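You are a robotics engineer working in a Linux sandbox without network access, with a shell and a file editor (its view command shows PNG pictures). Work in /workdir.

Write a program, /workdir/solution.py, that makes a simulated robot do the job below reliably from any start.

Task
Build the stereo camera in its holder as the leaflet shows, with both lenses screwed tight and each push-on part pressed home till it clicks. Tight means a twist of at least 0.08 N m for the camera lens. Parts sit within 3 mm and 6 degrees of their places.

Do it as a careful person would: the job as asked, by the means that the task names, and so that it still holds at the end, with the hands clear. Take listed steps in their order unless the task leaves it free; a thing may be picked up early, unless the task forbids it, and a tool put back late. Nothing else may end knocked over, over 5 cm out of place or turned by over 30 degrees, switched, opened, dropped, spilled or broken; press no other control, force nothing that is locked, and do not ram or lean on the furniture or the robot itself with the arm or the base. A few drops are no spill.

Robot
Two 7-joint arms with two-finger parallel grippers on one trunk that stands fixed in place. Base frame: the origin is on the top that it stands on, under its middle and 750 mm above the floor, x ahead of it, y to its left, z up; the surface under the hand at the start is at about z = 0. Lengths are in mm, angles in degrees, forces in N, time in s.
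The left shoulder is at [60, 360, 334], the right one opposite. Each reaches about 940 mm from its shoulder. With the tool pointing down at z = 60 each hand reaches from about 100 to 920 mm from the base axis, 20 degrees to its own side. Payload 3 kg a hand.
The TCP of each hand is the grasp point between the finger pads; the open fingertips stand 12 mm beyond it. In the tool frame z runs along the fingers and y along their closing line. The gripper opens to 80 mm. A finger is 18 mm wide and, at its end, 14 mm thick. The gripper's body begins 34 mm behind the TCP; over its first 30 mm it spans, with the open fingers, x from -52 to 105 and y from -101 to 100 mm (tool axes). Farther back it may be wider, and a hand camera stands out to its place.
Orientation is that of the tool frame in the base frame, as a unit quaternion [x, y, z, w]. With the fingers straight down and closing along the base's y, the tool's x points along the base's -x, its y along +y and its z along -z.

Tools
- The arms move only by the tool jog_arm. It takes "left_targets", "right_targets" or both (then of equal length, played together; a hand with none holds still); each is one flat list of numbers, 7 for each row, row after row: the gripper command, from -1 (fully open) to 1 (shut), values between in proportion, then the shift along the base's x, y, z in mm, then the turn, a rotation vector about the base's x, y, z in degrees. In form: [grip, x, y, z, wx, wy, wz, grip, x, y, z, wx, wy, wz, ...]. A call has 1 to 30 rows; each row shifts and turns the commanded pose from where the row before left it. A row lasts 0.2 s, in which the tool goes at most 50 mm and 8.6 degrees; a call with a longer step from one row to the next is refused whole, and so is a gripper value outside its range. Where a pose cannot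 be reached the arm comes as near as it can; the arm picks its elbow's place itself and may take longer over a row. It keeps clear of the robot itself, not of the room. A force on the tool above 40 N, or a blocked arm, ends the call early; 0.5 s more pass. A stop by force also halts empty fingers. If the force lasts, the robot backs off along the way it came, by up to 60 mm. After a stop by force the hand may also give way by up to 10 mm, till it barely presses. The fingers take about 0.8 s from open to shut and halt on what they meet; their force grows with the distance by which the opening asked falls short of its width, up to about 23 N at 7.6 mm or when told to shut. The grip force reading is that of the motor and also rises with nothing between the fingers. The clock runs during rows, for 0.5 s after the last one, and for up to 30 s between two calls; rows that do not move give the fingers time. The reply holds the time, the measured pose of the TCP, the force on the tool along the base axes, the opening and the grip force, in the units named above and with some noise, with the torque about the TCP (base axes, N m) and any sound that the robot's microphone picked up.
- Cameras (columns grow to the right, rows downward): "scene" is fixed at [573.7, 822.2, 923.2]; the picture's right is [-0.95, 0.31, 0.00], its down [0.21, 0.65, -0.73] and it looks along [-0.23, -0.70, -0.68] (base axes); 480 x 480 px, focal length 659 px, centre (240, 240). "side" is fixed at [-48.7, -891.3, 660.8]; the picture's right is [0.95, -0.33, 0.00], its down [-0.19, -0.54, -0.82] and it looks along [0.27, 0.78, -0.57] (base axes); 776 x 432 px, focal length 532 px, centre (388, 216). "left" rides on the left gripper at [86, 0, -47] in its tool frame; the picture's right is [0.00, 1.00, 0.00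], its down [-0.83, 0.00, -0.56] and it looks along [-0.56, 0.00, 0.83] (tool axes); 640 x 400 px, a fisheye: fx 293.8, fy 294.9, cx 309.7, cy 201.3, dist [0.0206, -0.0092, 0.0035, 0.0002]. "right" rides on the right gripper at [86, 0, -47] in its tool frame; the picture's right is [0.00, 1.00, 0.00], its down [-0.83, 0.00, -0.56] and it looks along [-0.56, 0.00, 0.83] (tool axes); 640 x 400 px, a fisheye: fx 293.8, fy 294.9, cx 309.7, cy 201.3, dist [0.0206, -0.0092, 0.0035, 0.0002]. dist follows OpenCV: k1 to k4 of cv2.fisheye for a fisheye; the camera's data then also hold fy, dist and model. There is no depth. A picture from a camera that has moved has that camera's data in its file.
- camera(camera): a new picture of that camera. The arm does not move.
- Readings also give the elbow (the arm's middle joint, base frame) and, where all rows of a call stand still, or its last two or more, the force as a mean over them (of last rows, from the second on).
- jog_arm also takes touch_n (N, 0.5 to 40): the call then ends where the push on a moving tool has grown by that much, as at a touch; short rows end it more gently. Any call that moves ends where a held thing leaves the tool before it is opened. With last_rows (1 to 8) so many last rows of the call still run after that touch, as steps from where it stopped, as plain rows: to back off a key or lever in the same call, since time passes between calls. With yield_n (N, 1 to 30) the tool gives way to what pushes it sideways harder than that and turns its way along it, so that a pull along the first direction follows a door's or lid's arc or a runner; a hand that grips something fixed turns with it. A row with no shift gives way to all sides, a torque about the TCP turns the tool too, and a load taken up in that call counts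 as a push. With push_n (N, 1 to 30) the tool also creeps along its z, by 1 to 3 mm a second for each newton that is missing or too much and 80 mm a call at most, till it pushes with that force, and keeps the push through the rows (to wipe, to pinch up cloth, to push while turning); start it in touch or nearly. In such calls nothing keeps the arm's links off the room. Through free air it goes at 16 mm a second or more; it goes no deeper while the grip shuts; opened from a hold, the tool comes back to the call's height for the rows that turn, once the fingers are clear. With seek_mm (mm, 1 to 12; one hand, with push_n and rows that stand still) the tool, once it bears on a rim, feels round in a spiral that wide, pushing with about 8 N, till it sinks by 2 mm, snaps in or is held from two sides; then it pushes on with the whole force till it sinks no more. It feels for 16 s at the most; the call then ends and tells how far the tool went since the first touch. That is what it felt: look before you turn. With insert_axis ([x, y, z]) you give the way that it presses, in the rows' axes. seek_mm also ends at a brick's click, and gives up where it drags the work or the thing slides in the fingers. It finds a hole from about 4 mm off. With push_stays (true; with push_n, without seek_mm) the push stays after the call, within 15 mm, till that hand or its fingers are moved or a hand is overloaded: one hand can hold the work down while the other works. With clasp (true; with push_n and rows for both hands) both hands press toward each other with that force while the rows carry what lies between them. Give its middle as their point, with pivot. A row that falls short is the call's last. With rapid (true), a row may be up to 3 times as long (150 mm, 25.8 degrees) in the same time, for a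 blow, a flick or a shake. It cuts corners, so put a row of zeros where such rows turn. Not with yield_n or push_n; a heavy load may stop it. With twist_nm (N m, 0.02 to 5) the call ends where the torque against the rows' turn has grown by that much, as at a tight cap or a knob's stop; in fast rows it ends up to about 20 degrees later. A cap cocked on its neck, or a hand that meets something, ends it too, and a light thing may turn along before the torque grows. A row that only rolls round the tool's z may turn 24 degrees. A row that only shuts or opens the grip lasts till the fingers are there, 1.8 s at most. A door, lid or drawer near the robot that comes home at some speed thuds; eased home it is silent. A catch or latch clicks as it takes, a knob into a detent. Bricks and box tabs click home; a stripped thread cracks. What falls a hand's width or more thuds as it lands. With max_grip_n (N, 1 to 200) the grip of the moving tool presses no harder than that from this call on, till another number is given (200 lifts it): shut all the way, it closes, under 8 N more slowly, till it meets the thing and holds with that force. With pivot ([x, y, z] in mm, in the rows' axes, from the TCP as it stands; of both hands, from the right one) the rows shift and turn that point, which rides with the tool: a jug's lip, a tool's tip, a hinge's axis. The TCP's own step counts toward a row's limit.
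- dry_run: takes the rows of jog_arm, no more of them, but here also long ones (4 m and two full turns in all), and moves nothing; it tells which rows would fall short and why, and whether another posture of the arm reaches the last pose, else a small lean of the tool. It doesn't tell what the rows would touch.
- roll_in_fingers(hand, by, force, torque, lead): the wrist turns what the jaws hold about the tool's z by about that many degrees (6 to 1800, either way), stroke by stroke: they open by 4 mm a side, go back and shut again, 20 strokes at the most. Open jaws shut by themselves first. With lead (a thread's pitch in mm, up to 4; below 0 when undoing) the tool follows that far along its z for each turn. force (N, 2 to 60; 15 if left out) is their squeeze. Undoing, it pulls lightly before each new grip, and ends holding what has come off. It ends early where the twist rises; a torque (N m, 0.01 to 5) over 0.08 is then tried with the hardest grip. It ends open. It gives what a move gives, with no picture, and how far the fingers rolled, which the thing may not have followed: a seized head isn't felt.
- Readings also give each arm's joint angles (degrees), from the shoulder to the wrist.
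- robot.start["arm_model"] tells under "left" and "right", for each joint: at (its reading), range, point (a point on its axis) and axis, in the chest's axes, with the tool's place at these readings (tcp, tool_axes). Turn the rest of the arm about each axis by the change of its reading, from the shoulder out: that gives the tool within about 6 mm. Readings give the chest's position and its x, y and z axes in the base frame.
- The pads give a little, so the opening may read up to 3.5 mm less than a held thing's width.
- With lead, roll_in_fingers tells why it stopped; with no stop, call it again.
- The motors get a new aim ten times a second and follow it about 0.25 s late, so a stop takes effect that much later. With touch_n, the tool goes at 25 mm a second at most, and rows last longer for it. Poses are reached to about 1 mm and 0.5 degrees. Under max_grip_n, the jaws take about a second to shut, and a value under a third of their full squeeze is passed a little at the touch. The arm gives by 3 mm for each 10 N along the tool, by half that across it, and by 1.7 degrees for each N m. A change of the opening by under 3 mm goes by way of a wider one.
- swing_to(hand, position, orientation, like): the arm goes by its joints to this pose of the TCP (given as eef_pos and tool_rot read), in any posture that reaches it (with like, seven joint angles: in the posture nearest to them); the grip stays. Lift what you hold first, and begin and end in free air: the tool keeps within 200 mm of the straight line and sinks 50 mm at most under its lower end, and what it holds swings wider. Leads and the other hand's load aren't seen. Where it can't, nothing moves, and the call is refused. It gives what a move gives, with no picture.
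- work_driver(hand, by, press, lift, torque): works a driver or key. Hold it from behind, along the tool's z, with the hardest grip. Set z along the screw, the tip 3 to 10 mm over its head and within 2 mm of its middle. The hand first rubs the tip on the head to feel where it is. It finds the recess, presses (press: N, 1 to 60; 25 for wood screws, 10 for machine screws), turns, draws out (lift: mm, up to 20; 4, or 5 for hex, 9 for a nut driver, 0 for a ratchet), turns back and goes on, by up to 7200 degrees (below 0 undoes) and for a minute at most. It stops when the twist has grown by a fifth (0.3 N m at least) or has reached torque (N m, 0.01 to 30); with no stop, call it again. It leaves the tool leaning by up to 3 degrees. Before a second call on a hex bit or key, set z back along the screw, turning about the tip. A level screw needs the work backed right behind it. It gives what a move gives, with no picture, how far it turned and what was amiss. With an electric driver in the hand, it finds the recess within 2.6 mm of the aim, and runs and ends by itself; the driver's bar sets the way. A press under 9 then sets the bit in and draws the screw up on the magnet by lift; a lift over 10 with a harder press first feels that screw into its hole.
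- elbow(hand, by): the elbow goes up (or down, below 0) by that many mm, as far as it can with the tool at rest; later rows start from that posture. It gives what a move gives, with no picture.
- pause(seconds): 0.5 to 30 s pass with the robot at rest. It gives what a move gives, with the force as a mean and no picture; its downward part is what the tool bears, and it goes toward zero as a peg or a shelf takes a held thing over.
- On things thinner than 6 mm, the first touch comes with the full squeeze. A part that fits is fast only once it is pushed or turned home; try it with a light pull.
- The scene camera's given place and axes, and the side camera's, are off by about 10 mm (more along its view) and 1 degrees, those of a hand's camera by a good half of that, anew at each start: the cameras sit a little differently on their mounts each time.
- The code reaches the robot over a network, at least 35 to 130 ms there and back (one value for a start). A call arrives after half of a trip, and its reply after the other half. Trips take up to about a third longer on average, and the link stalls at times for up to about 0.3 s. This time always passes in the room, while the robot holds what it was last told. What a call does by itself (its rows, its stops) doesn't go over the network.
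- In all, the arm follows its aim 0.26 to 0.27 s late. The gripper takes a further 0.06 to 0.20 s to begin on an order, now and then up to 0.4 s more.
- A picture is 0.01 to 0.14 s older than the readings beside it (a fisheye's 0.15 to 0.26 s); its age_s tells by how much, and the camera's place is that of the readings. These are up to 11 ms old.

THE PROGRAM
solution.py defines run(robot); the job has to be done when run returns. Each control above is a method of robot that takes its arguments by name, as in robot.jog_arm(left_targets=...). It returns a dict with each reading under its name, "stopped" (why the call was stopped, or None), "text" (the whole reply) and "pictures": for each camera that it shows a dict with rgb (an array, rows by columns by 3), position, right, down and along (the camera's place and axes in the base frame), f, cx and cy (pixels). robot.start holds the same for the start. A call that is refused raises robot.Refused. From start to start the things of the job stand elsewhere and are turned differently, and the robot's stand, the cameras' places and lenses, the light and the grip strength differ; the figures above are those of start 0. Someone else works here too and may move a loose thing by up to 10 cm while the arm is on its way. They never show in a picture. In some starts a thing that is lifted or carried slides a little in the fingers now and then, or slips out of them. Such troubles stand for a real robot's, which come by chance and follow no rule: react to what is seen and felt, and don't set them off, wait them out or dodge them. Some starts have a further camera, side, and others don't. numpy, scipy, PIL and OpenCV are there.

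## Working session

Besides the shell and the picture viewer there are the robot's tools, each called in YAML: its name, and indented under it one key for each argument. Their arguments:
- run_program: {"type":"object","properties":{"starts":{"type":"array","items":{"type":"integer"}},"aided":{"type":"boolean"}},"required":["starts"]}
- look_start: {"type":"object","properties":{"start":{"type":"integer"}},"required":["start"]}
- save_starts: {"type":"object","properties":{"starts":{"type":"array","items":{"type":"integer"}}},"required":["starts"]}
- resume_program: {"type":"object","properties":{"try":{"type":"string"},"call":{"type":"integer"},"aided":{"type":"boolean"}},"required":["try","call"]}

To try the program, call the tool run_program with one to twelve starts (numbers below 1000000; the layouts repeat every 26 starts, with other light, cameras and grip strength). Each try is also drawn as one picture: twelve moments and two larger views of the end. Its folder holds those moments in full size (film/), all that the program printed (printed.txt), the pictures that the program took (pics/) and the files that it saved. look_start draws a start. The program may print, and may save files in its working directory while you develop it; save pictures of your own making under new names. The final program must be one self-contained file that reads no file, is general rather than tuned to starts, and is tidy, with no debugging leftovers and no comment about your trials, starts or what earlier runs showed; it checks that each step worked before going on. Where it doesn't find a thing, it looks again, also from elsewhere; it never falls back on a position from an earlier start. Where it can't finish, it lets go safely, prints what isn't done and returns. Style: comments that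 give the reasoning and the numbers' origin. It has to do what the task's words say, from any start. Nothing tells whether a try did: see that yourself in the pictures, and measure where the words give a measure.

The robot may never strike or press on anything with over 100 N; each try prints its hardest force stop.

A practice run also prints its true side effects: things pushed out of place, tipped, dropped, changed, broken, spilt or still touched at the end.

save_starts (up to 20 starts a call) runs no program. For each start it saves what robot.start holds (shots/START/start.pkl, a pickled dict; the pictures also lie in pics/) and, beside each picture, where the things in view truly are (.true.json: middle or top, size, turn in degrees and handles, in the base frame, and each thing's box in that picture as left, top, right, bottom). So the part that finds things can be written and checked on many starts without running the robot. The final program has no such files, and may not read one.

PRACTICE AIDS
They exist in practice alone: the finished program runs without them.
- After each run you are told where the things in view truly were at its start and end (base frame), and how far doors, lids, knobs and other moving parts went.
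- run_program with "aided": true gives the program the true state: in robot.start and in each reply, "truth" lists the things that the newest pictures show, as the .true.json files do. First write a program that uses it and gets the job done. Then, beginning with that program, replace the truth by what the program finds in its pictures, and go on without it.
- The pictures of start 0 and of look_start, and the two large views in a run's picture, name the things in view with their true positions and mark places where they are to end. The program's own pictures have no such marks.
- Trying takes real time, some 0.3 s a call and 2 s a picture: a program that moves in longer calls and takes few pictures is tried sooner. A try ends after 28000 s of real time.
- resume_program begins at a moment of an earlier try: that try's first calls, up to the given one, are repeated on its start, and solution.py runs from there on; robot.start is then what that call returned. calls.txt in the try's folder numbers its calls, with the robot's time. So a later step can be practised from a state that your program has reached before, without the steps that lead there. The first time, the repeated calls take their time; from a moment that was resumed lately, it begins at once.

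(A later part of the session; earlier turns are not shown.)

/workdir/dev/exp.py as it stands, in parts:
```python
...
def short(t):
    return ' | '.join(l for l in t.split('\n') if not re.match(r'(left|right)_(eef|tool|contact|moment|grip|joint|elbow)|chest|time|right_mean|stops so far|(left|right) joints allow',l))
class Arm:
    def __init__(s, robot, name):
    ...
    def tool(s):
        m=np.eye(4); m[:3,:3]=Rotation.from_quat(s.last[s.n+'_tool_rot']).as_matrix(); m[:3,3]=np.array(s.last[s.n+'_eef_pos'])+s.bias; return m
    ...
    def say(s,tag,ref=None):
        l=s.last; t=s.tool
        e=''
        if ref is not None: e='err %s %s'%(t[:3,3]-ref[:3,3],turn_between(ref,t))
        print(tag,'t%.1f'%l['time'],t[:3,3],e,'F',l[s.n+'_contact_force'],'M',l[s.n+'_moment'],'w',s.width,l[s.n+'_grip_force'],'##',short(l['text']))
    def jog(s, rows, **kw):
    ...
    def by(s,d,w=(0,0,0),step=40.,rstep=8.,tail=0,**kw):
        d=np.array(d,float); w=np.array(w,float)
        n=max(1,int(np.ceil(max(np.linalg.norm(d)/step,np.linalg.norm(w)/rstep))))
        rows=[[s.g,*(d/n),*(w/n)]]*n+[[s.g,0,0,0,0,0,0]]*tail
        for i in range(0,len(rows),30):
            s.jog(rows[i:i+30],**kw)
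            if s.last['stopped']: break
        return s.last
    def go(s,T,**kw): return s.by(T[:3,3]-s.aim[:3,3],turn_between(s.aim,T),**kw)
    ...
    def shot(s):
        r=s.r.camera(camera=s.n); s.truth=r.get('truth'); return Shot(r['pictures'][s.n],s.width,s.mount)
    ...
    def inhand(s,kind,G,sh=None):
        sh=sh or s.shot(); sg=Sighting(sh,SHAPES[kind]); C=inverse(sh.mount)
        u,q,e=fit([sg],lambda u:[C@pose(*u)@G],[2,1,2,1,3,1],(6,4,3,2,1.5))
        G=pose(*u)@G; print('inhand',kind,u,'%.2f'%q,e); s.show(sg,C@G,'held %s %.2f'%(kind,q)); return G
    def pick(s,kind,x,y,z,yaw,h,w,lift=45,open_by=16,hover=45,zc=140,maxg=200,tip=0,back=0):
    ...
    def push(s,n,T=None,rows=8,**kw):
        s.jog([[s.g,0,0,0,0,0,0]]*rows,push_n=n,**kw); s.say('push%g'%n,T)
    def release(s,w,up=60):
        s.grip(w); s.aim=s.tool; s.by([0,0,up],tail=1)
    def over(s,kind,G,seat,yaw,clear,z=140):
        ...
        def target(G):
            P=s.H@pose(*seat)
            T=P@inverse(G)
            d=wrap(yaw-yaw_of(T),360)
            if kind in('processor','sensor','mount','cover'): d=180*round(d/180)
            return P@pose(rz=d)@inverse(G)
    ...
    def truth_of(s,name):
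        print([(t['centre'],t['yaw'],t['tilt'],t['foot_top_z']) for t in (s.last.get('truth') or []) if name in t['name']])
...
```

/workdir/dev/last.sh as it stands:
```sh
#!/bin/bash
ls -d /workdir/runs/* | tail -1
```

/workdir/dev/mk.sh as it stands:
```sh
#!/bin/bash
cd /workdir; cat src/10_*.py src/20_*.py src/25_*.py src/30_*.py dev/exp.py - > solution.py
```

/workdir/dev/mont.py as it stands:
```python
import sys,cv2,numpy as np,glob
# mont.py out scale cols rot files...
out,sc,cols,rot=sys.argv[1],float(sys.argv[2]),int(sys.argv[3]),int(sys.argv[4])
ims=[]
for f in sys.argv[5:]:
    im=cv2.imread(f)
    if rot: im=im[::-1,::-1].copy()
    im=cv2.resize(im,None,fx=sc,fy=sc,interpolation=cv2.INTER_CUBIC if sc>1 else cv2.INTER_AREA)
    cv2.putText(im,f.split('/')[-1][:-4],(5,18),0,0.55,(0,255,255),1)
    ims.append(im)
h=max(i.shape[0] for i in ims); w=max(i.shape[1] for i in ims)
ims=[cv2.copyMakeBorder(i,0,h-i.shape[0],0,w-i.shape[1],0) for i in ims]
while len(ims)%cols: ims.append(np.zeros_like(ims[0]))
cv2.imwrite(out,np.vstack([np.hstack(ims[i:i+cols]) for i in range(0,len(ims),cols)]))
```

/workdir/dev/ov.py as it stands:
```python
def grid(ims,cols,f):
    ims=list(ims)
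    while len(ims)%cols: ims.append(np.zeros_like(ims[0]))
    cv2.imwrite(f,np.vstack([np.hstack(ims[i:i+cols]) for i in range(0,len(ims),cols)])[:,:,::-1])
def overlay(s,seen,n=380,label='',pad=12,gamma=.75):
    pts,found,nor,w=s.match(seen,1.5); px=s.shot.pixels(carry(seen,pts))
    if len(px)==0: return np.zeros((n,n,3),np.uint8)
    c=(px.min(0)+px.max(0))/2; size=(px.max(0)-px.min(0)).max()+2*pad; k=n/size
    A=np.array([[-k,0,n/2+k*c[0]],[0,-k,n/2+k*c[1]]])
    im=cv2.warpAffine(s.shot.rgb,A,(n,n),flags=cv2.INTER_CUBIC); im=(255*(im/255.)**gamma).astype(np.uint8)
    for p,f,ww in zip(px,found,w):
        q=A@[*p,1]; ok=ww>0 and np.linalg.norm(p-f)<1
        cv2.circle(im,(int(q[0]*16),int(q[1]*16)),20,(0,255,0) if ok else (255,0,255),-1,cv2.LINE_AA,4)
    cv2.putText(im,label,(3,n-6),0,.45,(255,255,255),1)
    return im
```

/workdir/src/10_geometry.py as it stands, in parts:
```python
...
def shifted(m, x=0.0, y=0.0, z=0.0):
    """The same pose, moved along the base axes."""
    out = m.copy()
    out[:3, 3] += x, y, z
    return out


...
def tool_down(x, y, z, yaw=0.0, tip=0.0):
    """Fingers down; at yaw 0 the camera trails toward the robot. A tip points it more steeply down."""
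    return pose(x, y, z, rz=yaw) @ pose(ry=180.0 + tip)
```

resume_program:
  try: "009_start0"
  call: 37
  aided: true

```text
start 0: the program crashed; ended at 76 s after 24 calls; force stops 0; side effects: none; picture: runs/014_start0/film.png
truly, at the start (base frame, mm): heat sink middle [93.0, 113.0, 7.0], turned -83.0 degrees; image sensor middle [318.0, 108.0, 6.0], turned -102.0 degrees; lens mount middle [416.0, 123.0, 9.0], turned -89.0 degrees; image sensor middle [342.0, 186.0, 6.0], turned -89.0 degrees; lens mount middle [434.0, 181.0, 9.0], turned -98.0 degrees; tracking marker middle [430.0, -411.0, 25.0], turned -97.0 degrees; tracking marker middle [426.0, -447.0, 25.0], turned -97.0 degrees; tracking marker middle [422.0, -483.0, 25.0], turned -97.0 degrees; tracking marker middle [418.0, -519.0, 25.0], turned -97.0 degrees; processor module middle [226.0, 110.0, 10.0], turned -108.0 degrees; pattern projector middle [142.0, 258.0, 17.0], turned -117.0 degrees; camera lens middle [444.0, -297.0, 29.0], turned -97.0 degrees; camera lens middle [437.0, -357.0, 29.0], turned -97.0 degrees; camera cover middle [411.0, -52.0, 22.0], turned -95.0 degrees; lens hood middle [300.0, -329.0, 15.0], turned -84.0 degrees; work lamp middle [327.0, -252.0, 9.0], turned -98.0 degrees
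truly, at the end (base frame, mm): heat sink middle [93.0, 113.0, 7.0], turned -83.0 degrees; image sensor middle [318.0, 108.0, 6.0], turned -102.0 degrees; lens mount middle [416.0, 123.0, 9.0], turned -89.0 degrees; image sensor middle [342.0, 186.0, 6.0], turned -89.0 degrees; lens mount middle [434.0, 181.0, 9.0], turned -98.0 degrees; tracking marker middle [430.0, -411.0, 25.0], turned -97.0 degrees; tracking marker middle [426.0, -447.0, 25.0], turned -97.0 degrees; tracking marker middle [422.0, -483.0, 25.0], turned -97.0 degrees; tracking marker middle [418.0, -519.0, 25.0], turned -97.0 degrees; processor module middle [251.0, -110.0, 30.0], turned -90.0 degrees; pattern projector middle [230.0, 172.0, 17.0], turned -118.0 degrees; camera lens middle [444.0, -297.0, 29.0], turned -97.0 degrees; camera lens middle [437.0, -357.0, 29.0], turned -97.0 degrees; camera cover middle [411.0, -52.0, 22.0], turned -95.0 degrees; lens hood middle [300.0, -329.0, 15.0], turned -84.0 degrees; work lamp middle [327.0, -252.0, 9.0], turned -98.0 degrees
locate projector [-0.13 -0.7  -0.  ] 0.92 [0.07 0.07 3.  ]
at grasp t58.5 [144.2  256.47  23.22] err [ 0.84  0.33 -0.78] [ 0.2 -0.3 -0.3] F [0.0, -0.8, 0.5] M [-0.03, -0.01, 0.01] w 34.3 0.2 ## 
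shut t59.5 [144.4  256.37  23.22] err [ 1.04  0.23 -0.78] [ 0.04 -0.4  -0.23] F [0.2, 0.2, -0.2] M [0.01, -0.01, -0.02] w 17.5 23.2 ## left_mean force: [0.02, -0.21, -0.18]
lifted t61.5 [140.5  256.37  64.72]  F [-0.1, -0.2, 0.4] M [0.02, -0.01, 0.02] w 17.5 23.7 ## 
[([138.0, 259.0, 58.0], -118.0, 0, [41.0, 75.0])]
inhand projector [ 1.46  1.05 -0.52 -0.11 -0.06 -0.03] 0.96 [0.35 0.08 0.21 0.78 0.25 0.67]
[[ -0.46   0.89  -0.   138.  ]
 [ -0.89  -0.46  -0.   259.59]
 [ -0.    -0.     1.    42.96]
 [  0.     0.     0.     1.  ]]
down t65.9 [231.8  169.67  23.02] err [ 1.8  -0.33 -0.98] [0.23 0.03 0.04] F [-0.1, -0.3, 0.4] M [0.04, -0.02, -0.04] w 17.5 22.7 ## stopped in row 7 (left hand): the force on the tool changed by as much as was asked; the commanded pose now lies on the row's line, as far along as the tool got
[([230.0, 172.0, 17.0], -118.0, 0, [0.0, 34.0])]
Traceback (most recent call last):
  File "solution.py", line 520, in run
    G=L.pick('projector',228,172,0,-150,24,18)
  File "solution.py", line 468, in pick
    s.go(D(x,y,zc))
    ~~~~^^^^^^^^^^^
  File "solution.py", line 442, in go
    def go(s,T,**kw): return s.by(T[:3,3]-s.aim[:3,3],turn_between(s.aim,T),**kw)
                             ~~~~^^^^^^^^^^^^^^^^^^^^^^^^^^^^^^^^^^^^^^^^^^^^^^^^
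  File "solution.py", line 439, in by
    s.jog(rows[i:i+30],**kw)
    ~~~~~^^^^^^^^^^^^^^^^^^^
  File "solution.py", line 432, in jog
    if 'short' in s.last['text']: raise Exception('SHORT '+short(s.last['text']))
                                  ^^^^^^^^^^^^^^^^^^^^^^^^^^^^^^^^^^^^^^^^^^^^^^^
Exception: SHORT left hand out of reach, approached as far as the arm can: row 14 (row 14: joint 2, 4 at its end (1 is at the shoulder); short by 6.0 mm and 8.0 degrees)
```

```bash
cd /workdir; tail -4 runs/014_start0/calls.txt; dev/mk.sh <<'E'
def run(robot):
    L=Arm(robot,'left'); R=Arm(robot,'right')
    L.go(tool_down(380,200,200,-30)); L.go(tool_down(380,560,400,30)); L.go(tool_down(250,720,400,60))
    R.go(tool_down(400,-250,380,20)); R.go(tool_down(330,50,200,60))
    G=R.pick('projector',230,172,0,70,24,18)
    G=R.inhand('projector',G)
    T,G=R.over('projector',G,(0,0,31.5),60,9,z=100)
    R.by([0,0,-16],step=1,touch_n=3); R.say('touch',T)
    for n in (3,6,10,15): R.push(n,T,rows=6)
    R.inhand('projector',G); R.truth_of('projector')
    R.release(36); R.shot(); R.truth_of('projector')
    G=R.pick('sink',93,113,0,130,14,32,zc=110)
    G=R.inhand('sink',G)
    T,G=R.over('sink',G,(0,0,31.5),60,35,z=110)
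    R.by([0,0,-42],step=2,touch_n=3); R.say('touch',T)
    for n in (3,6,10,15): R.push(n,T,rows=6)
    R.inhand('sink',G); R.truth_of('sink')
    R.release(48); R.shot(); R.truth_of('sink')
E
```

```text
58 69.0 s jog_arm
59 71.0 s jog_arm
60 72.1 s jog_arm
61 75.6 s jog_arm
```

resume_program:
  try: "014_start0"
  call: 60
  aided: true

```text
start 0: the program ran to its end; ended at 145 s after 59 calls; force stops 1, the hardest at 40 N; side effects: none; picture: runs/015_start0/film.png
truly, at the start (base frame, mm): heat sink middle [93.0, 113.0, 7.0], turned -83.0 degrees; image sensor middle [318.0, 108.0, 6.0], turned -102.0 degrees; lens mount middle [416.0, 123.0, 9.0], turned -89.0 degrees; image sensor middle [342.0, 186.0, 6.0], turned -89.0 degrees; lens mount middle [434.0, 181.0, 9.0], turned -98.0 degrees; tracking marker middle [430.0, -411.0, 25.0], turned -97.0 degrees; tracking marker middle [426.0, -447.0, 25.0], turned -97.0 degrees; tracking marker middle [422.0, -483.0, 25.0], turned -97.0 degrees; tracking marker middle [418.0, -519.0, 25.0], turned -97.0 degrees; processor module middle [226.0, 110.0, 10.0], turned -108.0 degrees; pattern projector middle [142.0, 258.0, 17.0], turned -117.0 degrees; camera lens middle [444.0, -297.0, 29.0], turned -97.0 degrees; camera lens middle [437.0, -357.0, 29.0], turned -97.0 degrees; camera cover middle [411.0, -52.0, 22.0], turned -95.0 degrees; lens hood middle [300.0, -329.0, 15.0], turned -84.0 degrees; work lamp middle [327.0, -252.0, 9.0], turned -98.0 degrees
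truly, at the end (base frame, mm): heat sink middle [251.0, -110.0, 39.0], turned -153.0 degrees; image sensor middle [318.0, 108.0, 6.0], turned -102.0 degrees; lens mount middle [416.0, 123.0, 9.0], turned -89.0 degrees; image sensor middle [342.0, 186.0, 6.0], turned -89.0 degrees; lens mount middle [434.0, 181.0, 9.0], turned -98.0 degrees; tracking marker middle [430.0, -411.0, 25.0], turned -97.0 degrees; tracking marker middle [426.0, -447.0, 25.0], turned -97.0 degrees; tracking marker middle [422.0, -483.0, 25.0], turned -97.0 degrees; tracking marker middle [418.0, -519.0, 25.0], turned -97.0 degrees; processor module middle [250.0, -110.0, 30.0], turned -90.0 degrees; pattern projector middle [250.0, -110.0, 49.0], turned -129.0 degrees; camera lens middle [444.0, -297.0, 29.0], turned -97.0 degrees; camera lens middle [437.0, -357.0, 29.0], turned -97.0 degrees; camera cover middle [411.0, -52.0, 22.0], turned -95.0 degrees; lens hood middle [300.0, -329.0, 15.0], turned -84.0 degrees; work lamp middle [327.0, -252.0, 9.0], turned -98.0 degrees
1.7 [ 252.2  -107.     56.13] err [ 0.17 -0.57  1.78] [0.12 0.09 0.16] F [-2.6, -3.4, 16.0] M [0.03, -0.02, 0.03] w 17.3 23.1 ## left_mean force: [-0.07, 0.16, -0.08]
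inhand projector [ 0.16  0.01 -0.14 -0.01 -0.16 -0.  ] 0.92 [0.33 0.09 0.19 0.24 0.38 1.  ]
[([251.0, -109.0, 49.0], -129.0, 1, [32.0, 66.0])]
[([250.0, -109.0, 49.0], -129.0, 0, [32.0, 66.0])]
locate sink [-0.44 -0.29  0.  ] 0.91 [0.08 0.07 3.  ]
at grasp t123.4 [ 95.2  114.6   13.63] err [ 1.28 -0.15 -0.37] [ 0.05  0.1  -0.05] F [0.7, -0.9, -0.4] M [0.01, -0.01, 0.01] w 48.4 0.0 ## 
shut t124.6 [ 95.2  114.6   13.73] err [ 1.28 -0.15 -0.27] [ 0.05  0.1  -0.05] F [-0.2, 1.2, 0.8] M [0.02, -0.02, -0.01] w 31.4 23.0 ## left_mean force: [-0.19, -0.26, -0.27]
lifted t126.8 [ 94.   113.6   71.63]  F [-0.4, -0.7, -0.9] M [-0.01, 0.02, -0.03] w 31.4 23.0 ## 
inhand sink [ 0.21 -0.86 -0.34 -0.01  0.28  0.01] 0.98 [0.31 0.07 0.19 0.36 0.31 1.  ]
inhand sink [ 0.35  0.03 -0.23 -0.04  0.04 -0.  ] 0.97 [0.31 0.08 0.2  0.38 0.31 1.  ]
over t134.1 [ 250.7  -108.4    81.03] err [-0.    0.44 36.36] [-0.25  0.02  0.  ] F [-0.2, 0.1, -0.4] M [0.01, -0.01, 0.01] w 31.4 23.0 ## 
touch t135.2 [ 251.7  -108.8    79.43] err [ 1.    0.04 34.76] [-0.25  0.02  0.  ] F [-1.0, -0.2, -0.7] M [-0.02, 0.0, 0.04] w 31.4 23.1 ## stopped in row 3 (right hand): the force on the tool changed by as much as was asked; the commanded pose now lies on the row's line, as far along as the tool got
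push3 t137.0 [ 251.7  -108.8    74.43] err [ 1.    0.04 29.76] [-0.25  0.02  0.  ] F [0.2, -0.4, -0.4] M [-0.01, -0.02, 0.04] w 31.4 23.4 ## left_mean force: [0.02, 0.06, 0.24]
push6 t138.8 [ 251.6  -109.1    63.83] err [ 0.9  -0.26 19.16] [-0.25  0.02  0.  ] F [-0.7, -0.2, -0.4] M [-0.01, 0.02, -0.02] w 31.4 23.0 ## left_mean force: [0.46, 0.0, 0.12]
push10 t140.6 [ 251.8  -108.6    46.73] err [1.1  0.24 2.06] [-0.25  0.02  0.  ] F [0.1, -0.1, 0.7] M [-0.02, -0.03, -0.01] w 31.4 23.3 ## left_mean force: [0.11, 0.1, -0.04]
push15 t141.7 [ 251.6  -108.7    44.73] err [0.9  0.14 0.06] [-0.25  0.02  0.  ] F [-0.3, -1.1, 2.4] M [0.02, -0.02, 0.01] w 31.4 23.8 ## left_mean force: [0.23, -0.11, 0.27] | stopped in row 3 (right hand): the force on the tool passed its limit at 40 N (the readings are from after the stop); the commanded pose is now the measured one
inhand sink [ 0.15  0.03 -0.93 -0.29  0.24  0.  ] 0.68 [0.34 0.08 0.23 0.41 0.47 1.  ]
[([251.0, -110.0, 39.0], -153.0, 0, [32.0, 46.0])]
[([251.0, -110.0, 39.0], -153.0, 0, [32.0, 46.0])]
```

```bash
cd /workdir; cut -c1-330 runs/015_start0/printed.txt | head -14
```

```text
locate projector [ 0.32 -0.61 -0.  ] 0.95 [0.11 0.06 3.  ]
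at grasp t91.3 [230.2  174.    24.33] err [-0.37  0.65  0.33] [-0.09 -0.07  0.05] F [0.0, -0.1, -0.3] M [-0.01, 0.02, 0.02] w 34.4 0.1 ## 
shut t92.7 [230.1  174.    24.23] err [-0.47  0.65  0.23] [ 0.07 -0.09  0.05] F [0.5, 0.6, 0.0] M [-0.01, 0.0, 0.01] w 17.3 23.2 ## left_mean force: [-0.2, -0.08, -0.03]
lifted t94.9 [232.4  171.4   80.63]  F [-0.3, 0.3, -1.2] M [0.02, 0.03, 0.01] w 17.3 22.9 ## 
inhand projector [ 1.62  0.65 -1.13 -0.01 -1.33  0.01] 0.93 [0.34 0.08 0.18 0.24 0.4  1.  ]
inhand projector [ 0.34  0.01 -0.21  0.08 -0.2   0.  ] 0.90 [0.36 0.09 0.2  0.25 0.39 1.  ]
over t103.0 [ 251.7  -106.4    64.63] err [-0.33  0.03 10.28] [ 0.12  0.08 -0.  ] F [0.0, 0.6, -0.1] M [0.03, 0.03, -0.02] w 17.3 22.9 ## 
touch t104.4 [ 252.7  -106.6    62.93] err [ 0.67 -0.17  8.58] [ 0.12  0.08 -0.  ] F [0.3, 0.6, 0.4] M [0.02, 0.01, -0.01] w 17.3 22.5 ## stopped in row 4 (right hand): the force on the tool changed by as much as was asked; the commanded pose now lies on the row's line, as far along as the tool got
push3 t106.2 [ 252.4  -106.6    58.83] err [ 0.37 -0.17  4.48] [ 0.12  0.08 -0.  ] F [-0.4, -0.4, 0.1] M [-0.02, 0.0, -0.03] w 17.3 22.9 ## left_mean force: [-0.18, -0.19, -0.02]
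push6 t108.1 [ 252.2  -107.     56.13] err [ 0.17 -0.57  1.78] [0.12 0.08 0.1 ] F [-1.8, -3.6, 5.0] M [0.07, -0.01, 0.04] w 17.3 23.0 ## left_mean force: [0.13, 0.03, 0.01] | heard: snap
push10 t109.9 [ 252.2  -107.     56.13] err [ 0.17 -0.57  1.78] [0.12 0.09 0.16] F [-2.8, -2.2, 12.1] M [0.0, -0.02, 0.05] w 17.3 23.6 ## left_mean force: [0.0, 0.09, -0.07]
push15 t111.7 [ 252.2  -107.     56.13] err [ 0.17 -0.57  1.78] [0.12 0.09 0.16] F [-2.6, -3.4, 16.0] M [0.03, -0.02, 0.03] w 17.3 23.1 ## left_mean force: [-0.07, 0.16, -0.08]
inhand projector [ 0.16  0.01 -0.14 -0.01 -0.16 -0.  ] 0.92 [0.33 0.09 0.19 0.24 0.38 1.  ]
[([251.0, -109.0, 49.0], -129.0, 1, [32.0, 66.0])]
```

```bash
cd /workdir; ls -lt v | head -50
```

```text
total 14068
-rw-r--r-- 1 agent agent 1955643 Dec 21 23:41 m.png
-rw-r--r-- 1 agent agent  582826 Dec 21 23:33 a.png
-rw-r--r-- 1 agent agent 2319317 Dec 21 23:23 b.png
-rw-r--r-- 1 agent agent 2919073 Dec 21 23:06 scenes18.png
-rw-r--r-- 1 agent agent 3249062 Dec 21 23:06 scenes9.png
-rw-r--r-- 1 agent agent 3365395 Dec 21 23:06 scenes0.png
```

```bash
cd /workdir; python dev/mont.py v/m.png 0.42 6 1 runs/00[345]_start0/pics/0*[1-9]_*.png 2>&1; ls runs/00[345]_start0/pics/*.png | wc -l; ls runs/00[345]_start0/pics/*.png | tr '\n' ' ' | sed 's/runs.//g; s/_start0.pics//g'
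```

```text
34
003/000_left.png 003/000_right.png 003/000_scene.png 003/000_side.png 003/003_left.png 003/005_left.png 003/008_left.png 003/010_left.png 003/012_left.png 003/015_left.png 003/017_left.png 003/019_left.png 003/021_left.png 003/024_left.png 003/026_left.png 003/028_left.png 003/030_left.png 003/033_left.png 003/034_scene.png 004/000_left.png 004/000_right.png 004/000_scene.png 004/000_side.png 004/055_left.png 004/057_left.png 004/060_left.png 004/062_left.png 004/064_left.png 004/066_left.png 005/000_left.png 005/000_right.png 005/000_scene.png 005/000_side.png 005/005_left.png 
```

View /workdir/v/m.png

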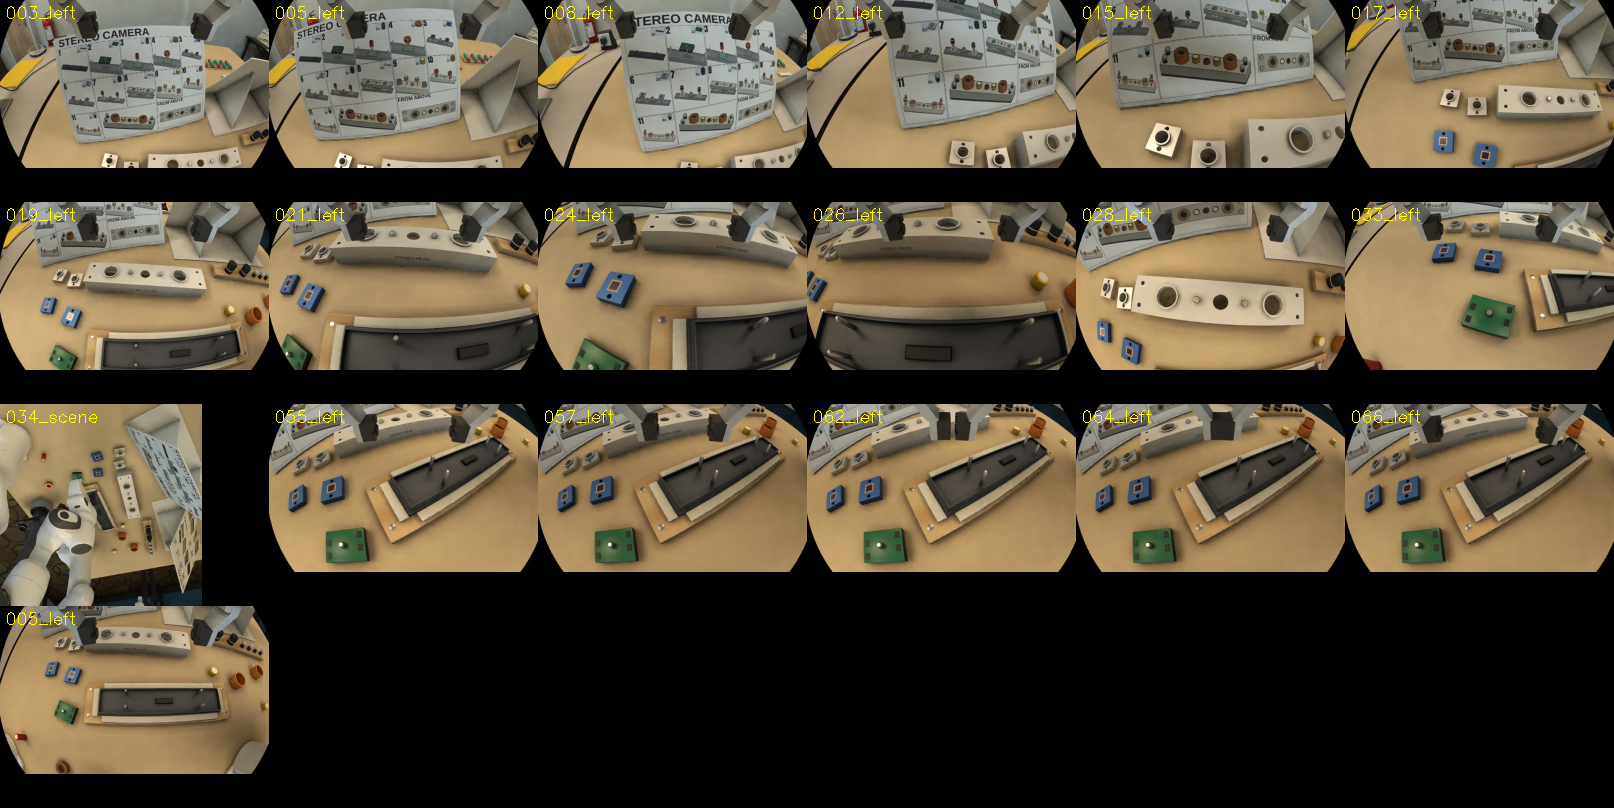

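```bash
cd /workdir; python - <<'E'
import cv2,numpy as np
ims=[]
for f,(x0,y0,x1,y1) in (('008',(130,40,520,380)),('010',(130,0,520,340))):
    im=cv2.imread(f'runs/003_start0/pics/{f}_left.png')[::-1,::-1][y0:y1,x0:x1]
    ims.append(cv2.resize(im,None,fx=2.7,fy=2.7,interpolation=cv2.INTER_LANCZOS4))
cv2.imwrite('v/m.png',np.hstack(ims))
E
```

```text
(no output)
```

View /workdir/v/m.png

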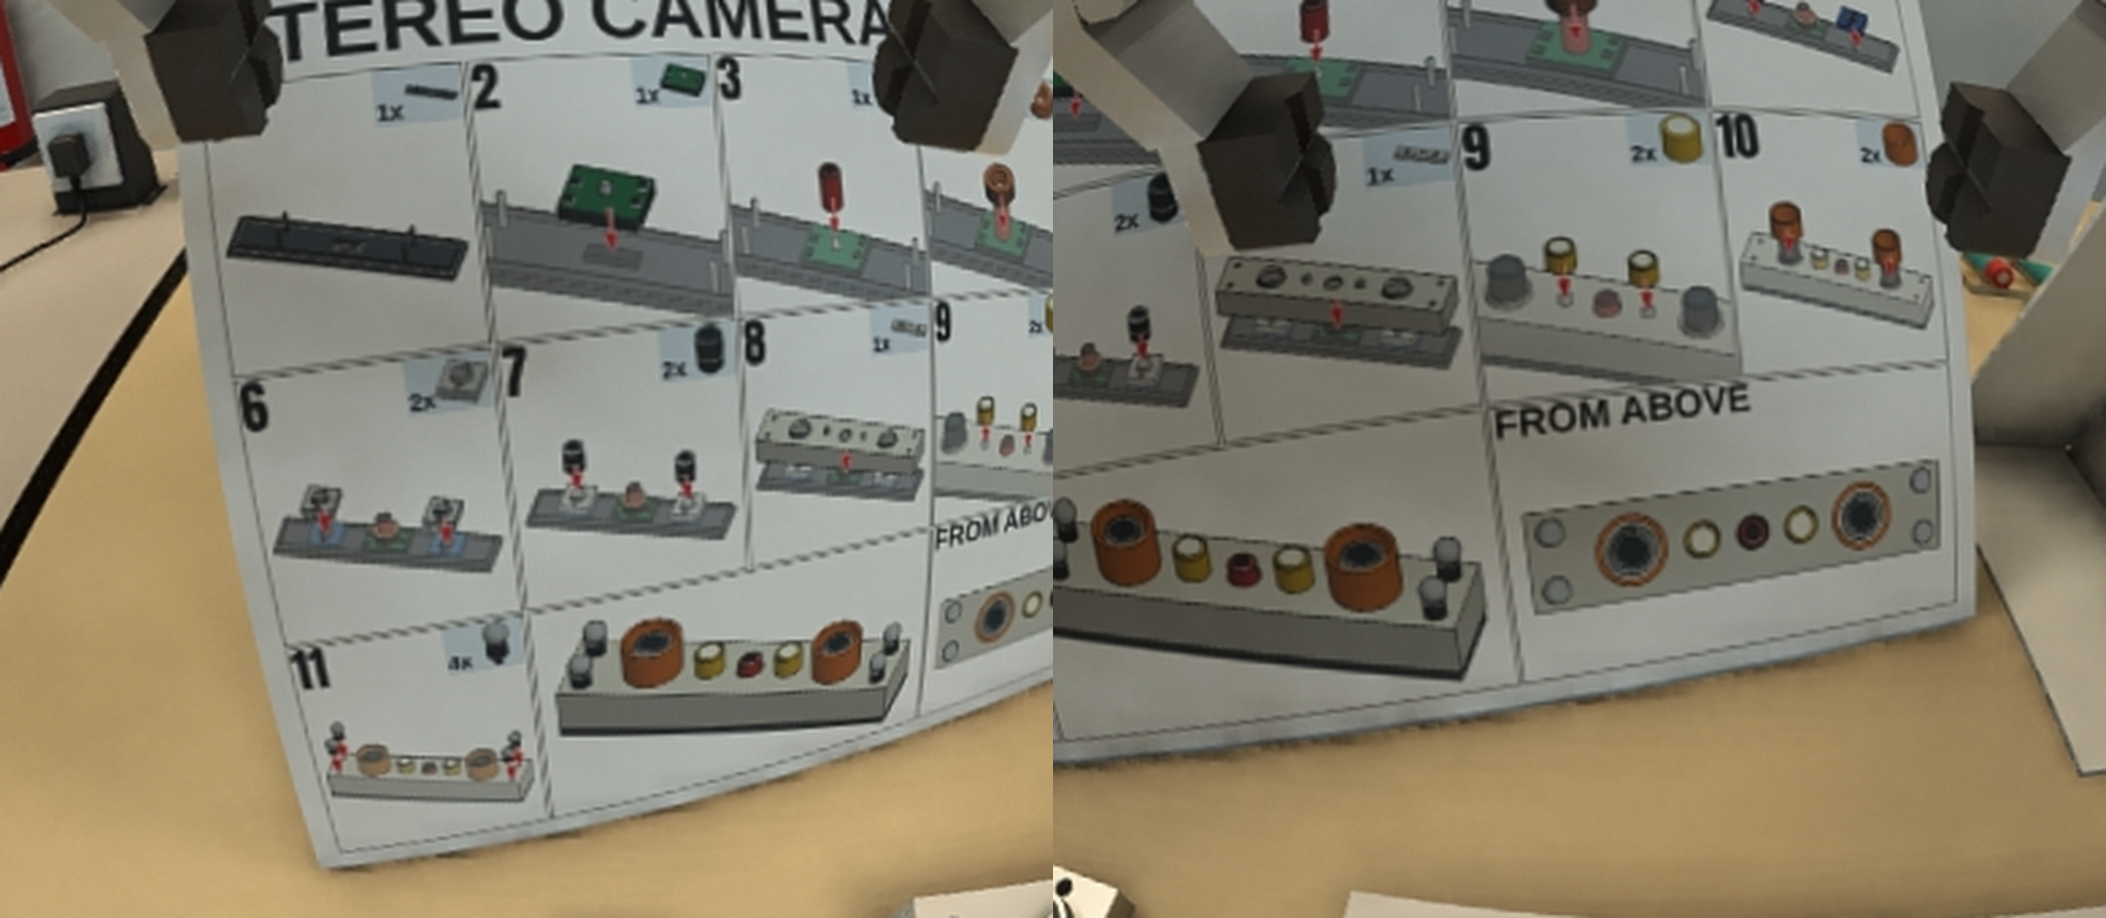

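```bash
cd /workdir; tail -1 runs/015_start0/calls.txt; python - <<'E'
s=open('dev/exp.py').read()
s=s.replace("chest|time|right_mean|stops so far|","chest|time|stops so far|").replace("return ' | '.join(l for l in t.split('\\n')","return ' | '.join(l[:75] for l in t.split('\\n')")
s=s.replace("'##',short(l['text']))","'##',short(re.sub(('right' if s.n=='left' else 'left')+'_mean.*','time',l['text'])))")
s=s.replace("[2,1,2,1,3,1]","[2,1,.5,1,2,1]")
open('dev/exp.py','w').write(s)
E
dev/mk.sh <<'E'
def run(robot):
    L=Arm(robot,'left'); R=Arm(robot,'right')
    R.go(tool_down(400,-250,380,20)); R.go(tool_down(380,-560,400,-30))
    L.go(tool_down(380,560,400,30)); L.go(tool_down(380,200,250,-20))
    for kind,x,y,seat,clear,dx in (('sensor',318,108,(75,0,20),27,0),('sensor',342,186,(-75,0,20),27,1.2),('mount',416,123,(75,0,31),16,0),('mount',434,181,(-75,0,31),16,2.2)):
        G=L.pick(kind,x,y,0,0,14.5,38,zc=110)
        L.H=shifted(L.H,dx)
        T,G=L.over(kind,G,seat,0,clear,z=110)
        L.H=shifted(L.H,-dx)
        for k in range(3):
            L.by([0,0,T[2,3]-3-L.aim[2,3]],step=2,touch_n=5); L.say('touch',T)
            if L.tool[2,3]-T[2,3]<1.5: break
        for n in (6,12): L.push(n,T,rows=6)
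        L.release(54); L.truth_of(kind)
E
```

```text
119 145.1 s camera
```

resume_program:
  try: "015_start0"
  call: 119
  aided: true

```text
start 0: the program ran to its end; ended at 278 s after 104 calls; force stops 4, the hardest at 57 N; side effects: none; picture: runs/016_start0/film.png
truly, at the start (base frame, mm): heat sink middle [93.0, 113.0, 7.0], turned -83.0 degrees; image sensor middle [318.0, 108.0, 6.0], turned -102.0 degrees; lens mount middle [416.0, 123.0, 9.0], turned -89.0 degrees; image sensor middle [342.0, 186.0, 6.0], turned -89.0 degrees; lens mount middle [434.0, 181.0, 9.0], turned -98.0 degrees; tracking marker middle [430.0, -411.0, 25.0], turned -97.0 degrees; tracking marker middle [426.0, -447.0, 25.0], turned -97.0 degrees; tracking marker middle [422.0, -483.0, 25.0], turned -97.0 degrees; tracking marker middle [418.0, -519.0, 25.0], turned -97.0 degrees; processor module middle [226.0, 110.0, 10.0], turned -108.0 degrees; pattern projector middle [142.0, 258.0, 17.0], turned -117.0 degrees; camera lens middle [444.0, -297.0, 29.0], turned -97.0 degrees; camera lens middle [437.0, -357.0, 29.0], turned -97.0 degrees; camera cover middle [411.0, -52.0, 22.0], turned -95.0 degrees; lens hood middle [300.0, -329.0, 15.0], turned -84.0 degrees; work lamp middle [327.0, -252.0, 9.0], turned -98.0 degrees
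truly, at the end (base frame, mm): heat sink middle [250.0, -110.0, 39.0], turned -154.0 degrees; image sensor middle [251.0, -184.0, 26.0], turned -90.0 degrees; lens mount middle [418.0, 137.0, 9.0], turned -92.0 degrees; image sensor middle [251.0, -34.0, 26.0], turned -91.0 degrees; lens mount middle [251.0, -34.0, 40.0], turned -91.0 degrees; tracking marker middle [430.0, -411.0, 25.0], turned -97.0 degrees; tracking marker middle [426.0, -447.0, 25.0], turned -97.0 degrees; tracking marker middle [422.0, -483.0, 25.0], turned -97.0 degrees; tracking marker middle [418.0, -519.0, 25.0], turned -97.0 degrees; processor module middle [250.0, -109.0, 30.0], turned -90.0 degrees; pattern projector middle [250.0, -109.0, 49.0], turned -128.0 degrees; camera lens middle [444.0, -297.0, 29.0], turned -97.0 degrees; camera lens middle [437.0, -357.0, 29.0], turned -97.0 degrees; camera cover middle [417.0, -26.0, 22.0], turned -92.0 degrees; lens hood middle [300.0, -329.0, 15.0], turned -84.0 degrees; work lamp middle [327.0, -252.0, 9.0], turned -98.0 degrees
 much as w
shut t228.9 [416.1  120.97  47.52] err [ 0.72 -2.77 33.02] [-2.75 -0.48 -0.65] F [-0.2, -1.9, 7.0] M [-0.11, 0.04, 0.01] w 0.1 16.2 ## left_mean force: [-0.33, -1.15, 5.76]
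lifted t231.1 [415.7  120.77 103.72]  F [-0.1, 0.7, -0.2] M [0.0, -0.02, -0.01] w 0.1 16.0 ## 
inhand mount [-1.93  0.58 -0.2  -0.26  0.69 -0.08] 0.17 [0.39 0.52 0.46 0.73 0.63 0.7 ]
over t239.8 [ 248.4  -188.33   95.62] err [ 0.   -0.15 17.31] [-0.19 -0.13 -0.02] F [-0.6, 0.9, -0.2] M [0.02, 0.0, -0.03] w 0.1 16.2 ## 
touch t242.4 [ 248.9  -187.33   75.52] err [ 0.5   0.85 -2.79] [-0.19 -0.13 -0.02] F [-0.6, 0.8, 0.7] M [0.04, 0.05, -0.04] w 0.1 16.8 ## 
push6 t244.2 [ 249.1  -187.73   61.22] err [  0.7    0.45 -17.09] [-0.19 -0.13 -0.02] F [0.9, -0.5, -0.1] M [-0.04, 0.0, 0.02] w 0.1 16.7 ## left_mean force: [-0.12, -0.37, -0.12]
push12 t246.0 [ 249.9  -189.33   43.52] err [  1.5   -1.15 -34.79] [ 0.04 -0.02 -0.02] F [-1.7, 4.1, 14.8] M [0.26, 0.16, -0.04] w 0.1 16.1 ## left_mean force: [-0.51, 1.81, 6.23]
[([416.0, 128.0, 9.0], -92.0, 0, [0.0, 17.0]), ([434.0, 181.0, 9.0], -98.0, 0, [0.0, 17.0])]
locate mount [-0.2   0.31  0.03] 0.93 [0.06 0.07 0.28]
at grasp t258.1 [435.9  181.77  23.82] err [1.57 0.62 9.32] [-0.2   0.36 -0.18] F [-1.0, 0.1, 0.7] M [-0.05, -0.05, -0.01] w 54.0 0.1 ## stopped in row 1 (left hand): the force on the tool changed by as much as w
shut t259.3 [436.   181.87  24.02] err [1.67 0.72 9.52] [ 0.02  0.23 -0.18] F [0.0, 0.6, 0.0] M [-0.03, 0.01, 0.0] w 20.8 23.2 ## left_mean force: [0.1, 0.05, 0.52]
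lifted t261.5 [433.4  180.97  79.92]  F [-0.8, -0.3, -0.4] M [0.02, 0.02, -0.03] w 20.8 22.9 ## 
inhand mount [-0.28  0.86  0.58 -0.68  1.76  0.76] 0.81 [0.21 0.1  0.18 0.51 0.41 0.55]
over t268.4 [253.3  -34.73  74.02] err [ 0.33  0.02 18.42] [-0.1   0.15 -0.07] F [-0.2, 0.5, -0.7] M [0.01, 0.0, -0.02] w 20.8 23.1 ## 
touch t271.2 [251.7  -34.23  55.42] err [-1.27  0.52 -0.18] [0.01 0.27 0.05] F [-1.0, 0.0, 1.4] M [0.04, 0.01, 0.03] w 20.8 22.7 ## stopped in row 11 (left hand): the force on the tool changed by as much as 
push6 t273.1 [251.9  -34.33  55.12] err [-1.07  0.42 -0.48] [ 0.24  0.27 -0.06] F [-1.4, 1.3, 5.1] M [0.13, 0.19, 0.03] w 20.8 22.9 ## left_mean force: [-2.48, 1.61, 4.98]
push12 t274.9 [251.9  -34.43  55.02] err [-1.07  0.32 -0.58] [ 0.24  0.27 -0.06] F [-3.8, 2.5, 11.9] M [0.23, 0.2, 0.04] w 20.8 22.5 ## left_mean force: [-2.87, 3.08, 10.76]
[([418.0, 137.0, 9.0], -92.0, 0, [0.0, 17.0]), ([251.0, -34.0, 40.0], -91.0, 0, [31.0, 48.0])]
```

```bash
cd /workdir; cut -c1-260 $(dev/last.sh)/printed.txt | grep -v "^lifted\|^at grasp" | head -24
```

```text
locate sensor [-0.24 -0.21  0.14] 1.00 [0.05 0.07 0.24]
shut t164.5 [317.2  108.77  13.92] err [-0.65  0.49 -0.58] [-0.49 -0.29  0.04] F [0.5, 0.8, -0.2] M [-0.02, -0.01, 0.01] w 37.2 23.1 ## left_mean force: [-0.12, 0.34, -0.14]
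inhand sensor [-0.54  0.25 -0.01 -0.11  0.04  0.1 ] 0.87 [0.25 0.06 0.14 0.36 0.2  0.29]
over t173.8 [ 248.8  -184.83   62.32] err [ 0.43 -0.1  28.41] [-0.04 -0.26 -0.07] F [-0.1, -1.0, 0.3] M [-0.02, 0.0, 0.0] w 37.2 22.6 ## 
touch t177.8 [ 248.9  -184.73   33.72] err [ 0.53  0.   -0.19] [-0.04 -0.26 -0.07] F [0.4, 0.0, -0.4] M [0.01, -0.03, -0.02] w 37.2 23.4 ## stopped in row 16 (left hand): the force on the tool changed by as much as 
push6 t179.6 [ 248.9  -184.83   33.72] err [ 0.53 -0.1  -0.19] [-0.04 -0.14 -0.19] F [-0.1, 1.4, 5.2] M [0.04, 0.06, -0.02] w 37.2 22.2 ## left_mean force: [-0.59, 2.14, 5.33]
push12 t181.4 [ 249.   -185.03   33.62] err [ 0.63 -0.3  -0.29] [-0.04 -0.14 -0.19] F [-0.7, 4.9, 13.4] M [0.1, 0.1, -0.03] w 37.2 22.6 ## left_mean force: [-0.9, 4.87, 11.51]
[([251.0, -185.0, 26.0], -90.0, 0, [20.0, 31.0]), ([342.0, 186.0, 6.0], -89.0, 0, [0.0, 11.0])]
locate sensor [-0.34 -0.4   0.09] 0.99 [0.05 0.07 0.25]
shut t194.0 [340.2  186.97  15.02] err [-1.39  0.64  0.52] [ 0.11  0.   -0.06] F [0.8, 0.7, -0.9] M [0.02, 0.0, 0.02] w 37.3 23.4 ## left_mean force: [-0.13, 0.11, -0.05]
inhand sensor [ 0.1   0.66 -0.12  0.15  0.2   0.07] 0.98 [0.26 0.07 0.15 0.36 0.22 0.29]
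over t204.1 [249.7  -35.23  64.02] err [ 0.26 -0.4  29.13] [-0.03  0.43 -0.41] F [-1.0, 0.6, -0.5] M [-0.02, -0.01, 0.0] w 37.3 22.8 ## 
touch t205.6 [249.2  -35.73  60.12] err [-0.24 -0.9  25.23] [-0.04  0.32 -0.3 ] F [0.1, 1.6, 0.3] M [0.02, 0.03, 0.04] w 37.3 22.9 ## stopped in row 5 (left hand): the force on the tool changed by as much as w
touch t209.3 [249.4  -35.73  34.72] err [-0.04 -0.9  -0.17] [-0.04  0.32 -0.3 ] F [1.1, 1.0, -1.4] M [0.03, 0.0, 0.0] w 37.3 23.1 ## stopped in row 15 (left hand): the force on the tool changed by as much as 
push6 t211.1 [249.4  -35.73  34.72] err [-0.04 -0.9  -0.17] [-0.03  0.2  -0.3 ] F [-1.0, 1.7, 6.2] M [0.02, -0.04, 0.05] w 37.3 22.7 ## left_mean force: [-0.64, 2.03, 5.64]
push12 t212.9 [249.4  -35.73  34.62] err [-0.04 -0.9  -0.27] [-0.03  0.2  -0.3 ] F [-1.6, 3.4, 12.9] M [0.1, -0.03, 0.04] w 37.3 23.2 ## left_mean force: [-1.39, 3.7, 11.36]
[([251.0, -186.0, 26.0], -90.0, 0, [20.0, 31.0]), ([251.0, -36.0, 26.0], -90.0, 0, [20.0, 31.0])]
locate mount [-0.75 -0.61 -0.12] 0.93 [0.06 0.07 0.29]
shut t228.9 [416.1  120.97  47.52] err [ 0.72 -2.77 33.02] [-2.75 -0.48 -0.65] F [-0.2, -1.9, 7.0] M [-0.11, 0.04, 0.01] w 0.1 16.2 ## left_mean force: [-0.33, -1.15, 5.76]
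inhand mount [-1.93  0.58 -0.2  -0.26  0.69 -0.08] 0.17 [0.39 0.52 0.46 0.73 0.63 0.7 ]
over t239.8 [ 248.4  -188.33   95.62] err [ 0.   -0.15 17.31] [-0.19 -0.13 -0.02] F [-0.6, 0.9, -0.2] M [0.02, 0.0, -0.03] w 0.1 16.2 ## 
touch t242.4 [ 248.9  -187.33   75.52] err [ 0.5   0.85 -2.79] [-0.19 -0.13 -0.02] F [-0.6, 0.8, 0.7] M [0.04, 0.05, -0.04] w 0.1 16.8 ## 
push6 t244.2 [ 249.1  -187.73   61.22] err [  0.7    0.45 -17.09] [-0.19 -0.13 -0.02] F [0.9, -0.5, -0.1] M [-0.04, 0.0, 0.02] w 0.1 16.7 ## left_mean force: [-0.12, -0.37, -0.12]
push12 t246.0 [ 249.9  -189.33   43.52] err [  1.5   -1.15 -34.79] [ 0.04 -0.02 -0.02] F [-1.7, 4.1, 14.8] M [0.26, 0.16, -0.04] w 0.1 16.1 ## left_mean force: [-0.51, 1.81, 6.23]
```

```bash
cd /workdir; tail -1 runs/016_start0/calls.txt; python - <<'E'
s=open('dev/exp.py').read()
s=s.replace("if kind in('processor','sensor','mount','cover'): d=180*round(d/180)","if kind in('processor','sensor','mount','cover'): d=0")
open('dev/exp.py','w').write(s)
E
dev/mk.sh <<'E'
def run(robot):
    L=Arm(robot,'left'); R=Arm(robot,'right')
    G=L.pick('mount',418,137,0,-90,14.5,40,zc=120,open_by=12)
    T,G=L.over('mount',G,(75,0,31),-90,16,z=120)
    for k in range(3):
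        L.by([0,0,T[2,3]-3-L.aim[2,3]],step=2,touch_n=5); L.say('touch',T)
        if L.tool[2,3]-T[2,3]<1.5: break
    for n in (6,12,18,24): L.push(n,T,rows=6)
    L.release(54); L.truth_of('mount')
    L.go(tool_down(380,200,250,-20)); L.go(tool_down(380,560,400,30)); L.go(tool_down(250,720,400,60))
    R.go(tool_down(400,-300,300,0))
    G=R.pick('lens',444,-297,8,-7,32,26,zc=120,open_by=12)
    G=R.inhand('lens',G)
    T,G=R.over('lens',G,(-75,0,40),0,9,z=130)
    R.by([0,0,-14],step=1,touch_n=4); R.say('touch',T); R.truth_of('camera lens')
    R.push(5,T); R.truth_of('camera lens')
E
```

```text
223 277.7 s jog_arm
```

resume_program:
  try: "016_start0"
  call: 223
  aided: true

```text
start 0: the program ran to its end; ended at 349 s after 60 calls; force stops 4, the hardest at 58 N; side effects: stereo lens0 is still touched; picture: runs/017_start0/film.png
truly, at the start (base frame, mm): heat sink middle [93.0, 113.0, 7.0], turned -83.0 degrees; image sensor middle [318.0, 108.0, 6.0], turned -102.0 degrees; lens mount middle [416.0, 123.0, 9.0], turned -89.0 degrees; image sensor middle [342.0, 186.0, 6.0], turned -89.0 degrees; lens mount middle [434.0, 181.0, 9.0], turned -98.0 degrees; tracking marker middle [430.0, -411.0, 25.0], turned -97.0 degrees; tracking marker middle [426.0, -447.0, 25.0], turned -97.0 degrees; tracking marker middle [422.0, -483.0, 25.0], turned -97.0 degrees; tracking marker middle [418.0, -519.0, 25.0], turned -97.0 degrees; processor module middle [226.0, 110.0, 10.0], turned -108.0 degrees; pattern projector middle [142.0, 258.0, 17.0], turned -117.0 degrees; camera lens middle [444.0, -297.0, 29.0], turned -97.0 degrees; camera lens middle [437.0, -357.0, 29.0], turned -97.0 degrees; camera cover middle [411.0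, -52.0, 22.0], turned -95.0 degrees; lens hood middle [300.0, -329.0, 15.0], turned -84.0 degrees; work lamp middle [327.0, -252.0, 9.0], turned -98.0 degrees
truly, at the end (base frame, mm): heat sink middle [250.0, -111.0, 39.0], turned -154.0 degrees; image sensor middle [250.0, -186.0, 26.0], turned -90.0 degrees; lens mount middle [250.0, -186.0, 40.0], turned -90.0 degrees; image sensor middle [250.0, -36.0, 26.0], turned -90.0 degrees; lens mount middle [251.0, -186.0, 57.0], turned -90.0 degrees; tracking marker middle [430.0, -411.0, 25.0], turned -97.0 degrees; tracking marker middle [426.0, -447.0, 25.0], turned -97.0 degrees; tracking marker middle [422.0, -483.0, 25.0], turned -97.0 degrees; tracking marker middle [418.0, -519.0, 25.0], turned -97.0 degrees; processor module middle [250.0, -110.0, 30.0], turned -90.0 degrees; pattern projector middle [250.0, -110.0, 49.0], turned -128.0 degrees; camera lens middle [250.0, -33.0, 58.0], turned -90.0 degrees; camera lens middle [437.0, -357.0, 29.0], turned -97.0 degrees; camera cover middle [410.0, -66.0, 22.0], turned -95.0 degrees; lens hood middle [300.0, -329.0, 15.0], turned -84.0 degrees; work lamp middle [327.0, -252.0, 9.0], turned -98.0 degrees
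.1  -184.43   62.12] err [ 0.46 -0.24 17.05] [ 0.15 -0.19  0.08] F [-0.3, -0.1, 0.4] M [0.0, -0.01, -0.01] w 39.9 23.2 ## stopped in row 3 (left hand): the force on the tool changed by as much as w
touch t303.4 [ 249.9  -184.33   62.12] err [ 0.26 -0.14 17.05] [ 0.15 -0.19 -0.08] F [0.6, 0.0, 0.5] M [-0.02, 0.01, -0.03] w 39.9 23.3 ## stopped in row 3 (left hand): the force on the tool changed by as much as w
push6 t305.3 [ 250.   -184.53   62.02] err [ 0.36 -0.34 16.95] [-0.1  -0.11 -0.08] F [-1.4, -0.4, 7.1] M [-0.01, 0.06, 0.01] w 39.9 23.1 ## left_mean force: [-1.12, -0.08, 5.46]
push12 t307.1 [ 250.1  -184.53   62.02] err [ 0.46 -0.34 16.95] [-0.1  -0.11 -0.08] F [-2.1, 2.3, 12.0] M [-0.04, 0.07, -0.01] w 39.9 23.8 ## left_mean force: [-1.59, 2.06, 11.27]
push18 t308.9 [ 250.2  -184.63   61.92] err [ 0.56 -0.44 16.85] [-0.26 -0.27 -0.08] F [-1.2, 3.7, 19.6] M [0.04, 0.09, 0.0] w 39.9 22.6 ## left_mean force: [-1.32, 3.92, 17.08]
push24 t310.7 [ 250.1  -185.13   59.92] err [ 0.46 -0.94 14.85] [-0.1  -0.11 -0.08] F [-1.3, 4.9, 23.4] M [0.06, 0.07, -0.07] w 39.9 23.0 ## left_mean force: [-0.77, 5.28, 22.47]
[([250.0, -186.0, 40.0], -90.0, 0, [31.0, 48.0]), ([251.0, -186.0, 57.0], -90.0, 0, [48.0, 65.0])]
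locate lens [ 0.05 -0.42  0.  ] 0.92 [0.06 0.07 3.  ]
at grasp t330.7 [ 445.5  -295.7    38.33] err [ 0.67 -0.05 -1.67] [ 0.11 -0.01  0.  ] F [-0.5, 0.1, -0.1] M [0.03, -0.01, 0.02] w 38.5 0.0 ## 
shut t331.7 [ 445.5  -295.7    38.33] err [ 0.67 -0.05 -1.67] [ 0.11 -0.01  0.  ] F [0.7, 0.0, 0.0] M [0.01, 0.02, 0.01] w 25.5 23.0 ## right_mean force: [-0.19, -0.57, -0.08]
lifted t333.9 [ 443.7  -294.     96.23]  F [-0.5, -0.1, 0.6] M [-0.02, 0.02, 0.0] w 25.5 23.0 ## 
inhand lens [-0.21  0.04 -0.19  0.06 -0.74  0.  ] 0.81 [0.21 0.09 0.14 0.34 0.41 1.  ]
inhand lens [-0.15  0.01  0.14 -0.07  0.34 -0.  ] 0.80 [0.22 0.09 0.16 0.32 0.42 1.  ]
over t343.7 [250.7  -33.6   82.03] err [-0.38 -0.09 11.74] [0.24 0.28 0.11] F [-0.1, -0.6, -0.9] M [0.0, -0.01, -0.01] w 25.5 23.0 ## 
touch t347.1 [251.8  -32.5   68.43] err [ 0.72  1.01 -1.86] [0.35 0.28 0.23] F [0.2, 0.9, 1.3] M [0.04, -0.05, 0.01] w 25.5 22.9 ## 
[([250.0, -34.0, 59.0], -90.0, 1, [38.0, 80.0]), ([437.0, -357.0, 29.0], -97.0, 0, [8.0, 50.0])]
push5 t349.3 [251.8  -31.5   67.83] err [ 0.72  2.01 -2.46] [0.47 0.16 0.11] F [-1.7, 1.4, 6.1] M [0.01, 0.0, 0.0] w 25.5 22.7 ## right_mean force: [-0.87, 0.4, 4.18]
[([250.0, -33.0, 58.0], -90.0, 1, [37.0, 80.0]), ([437.0, -357.0, 29.0], -97.0, 0, [8.0, 50.0])]
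```

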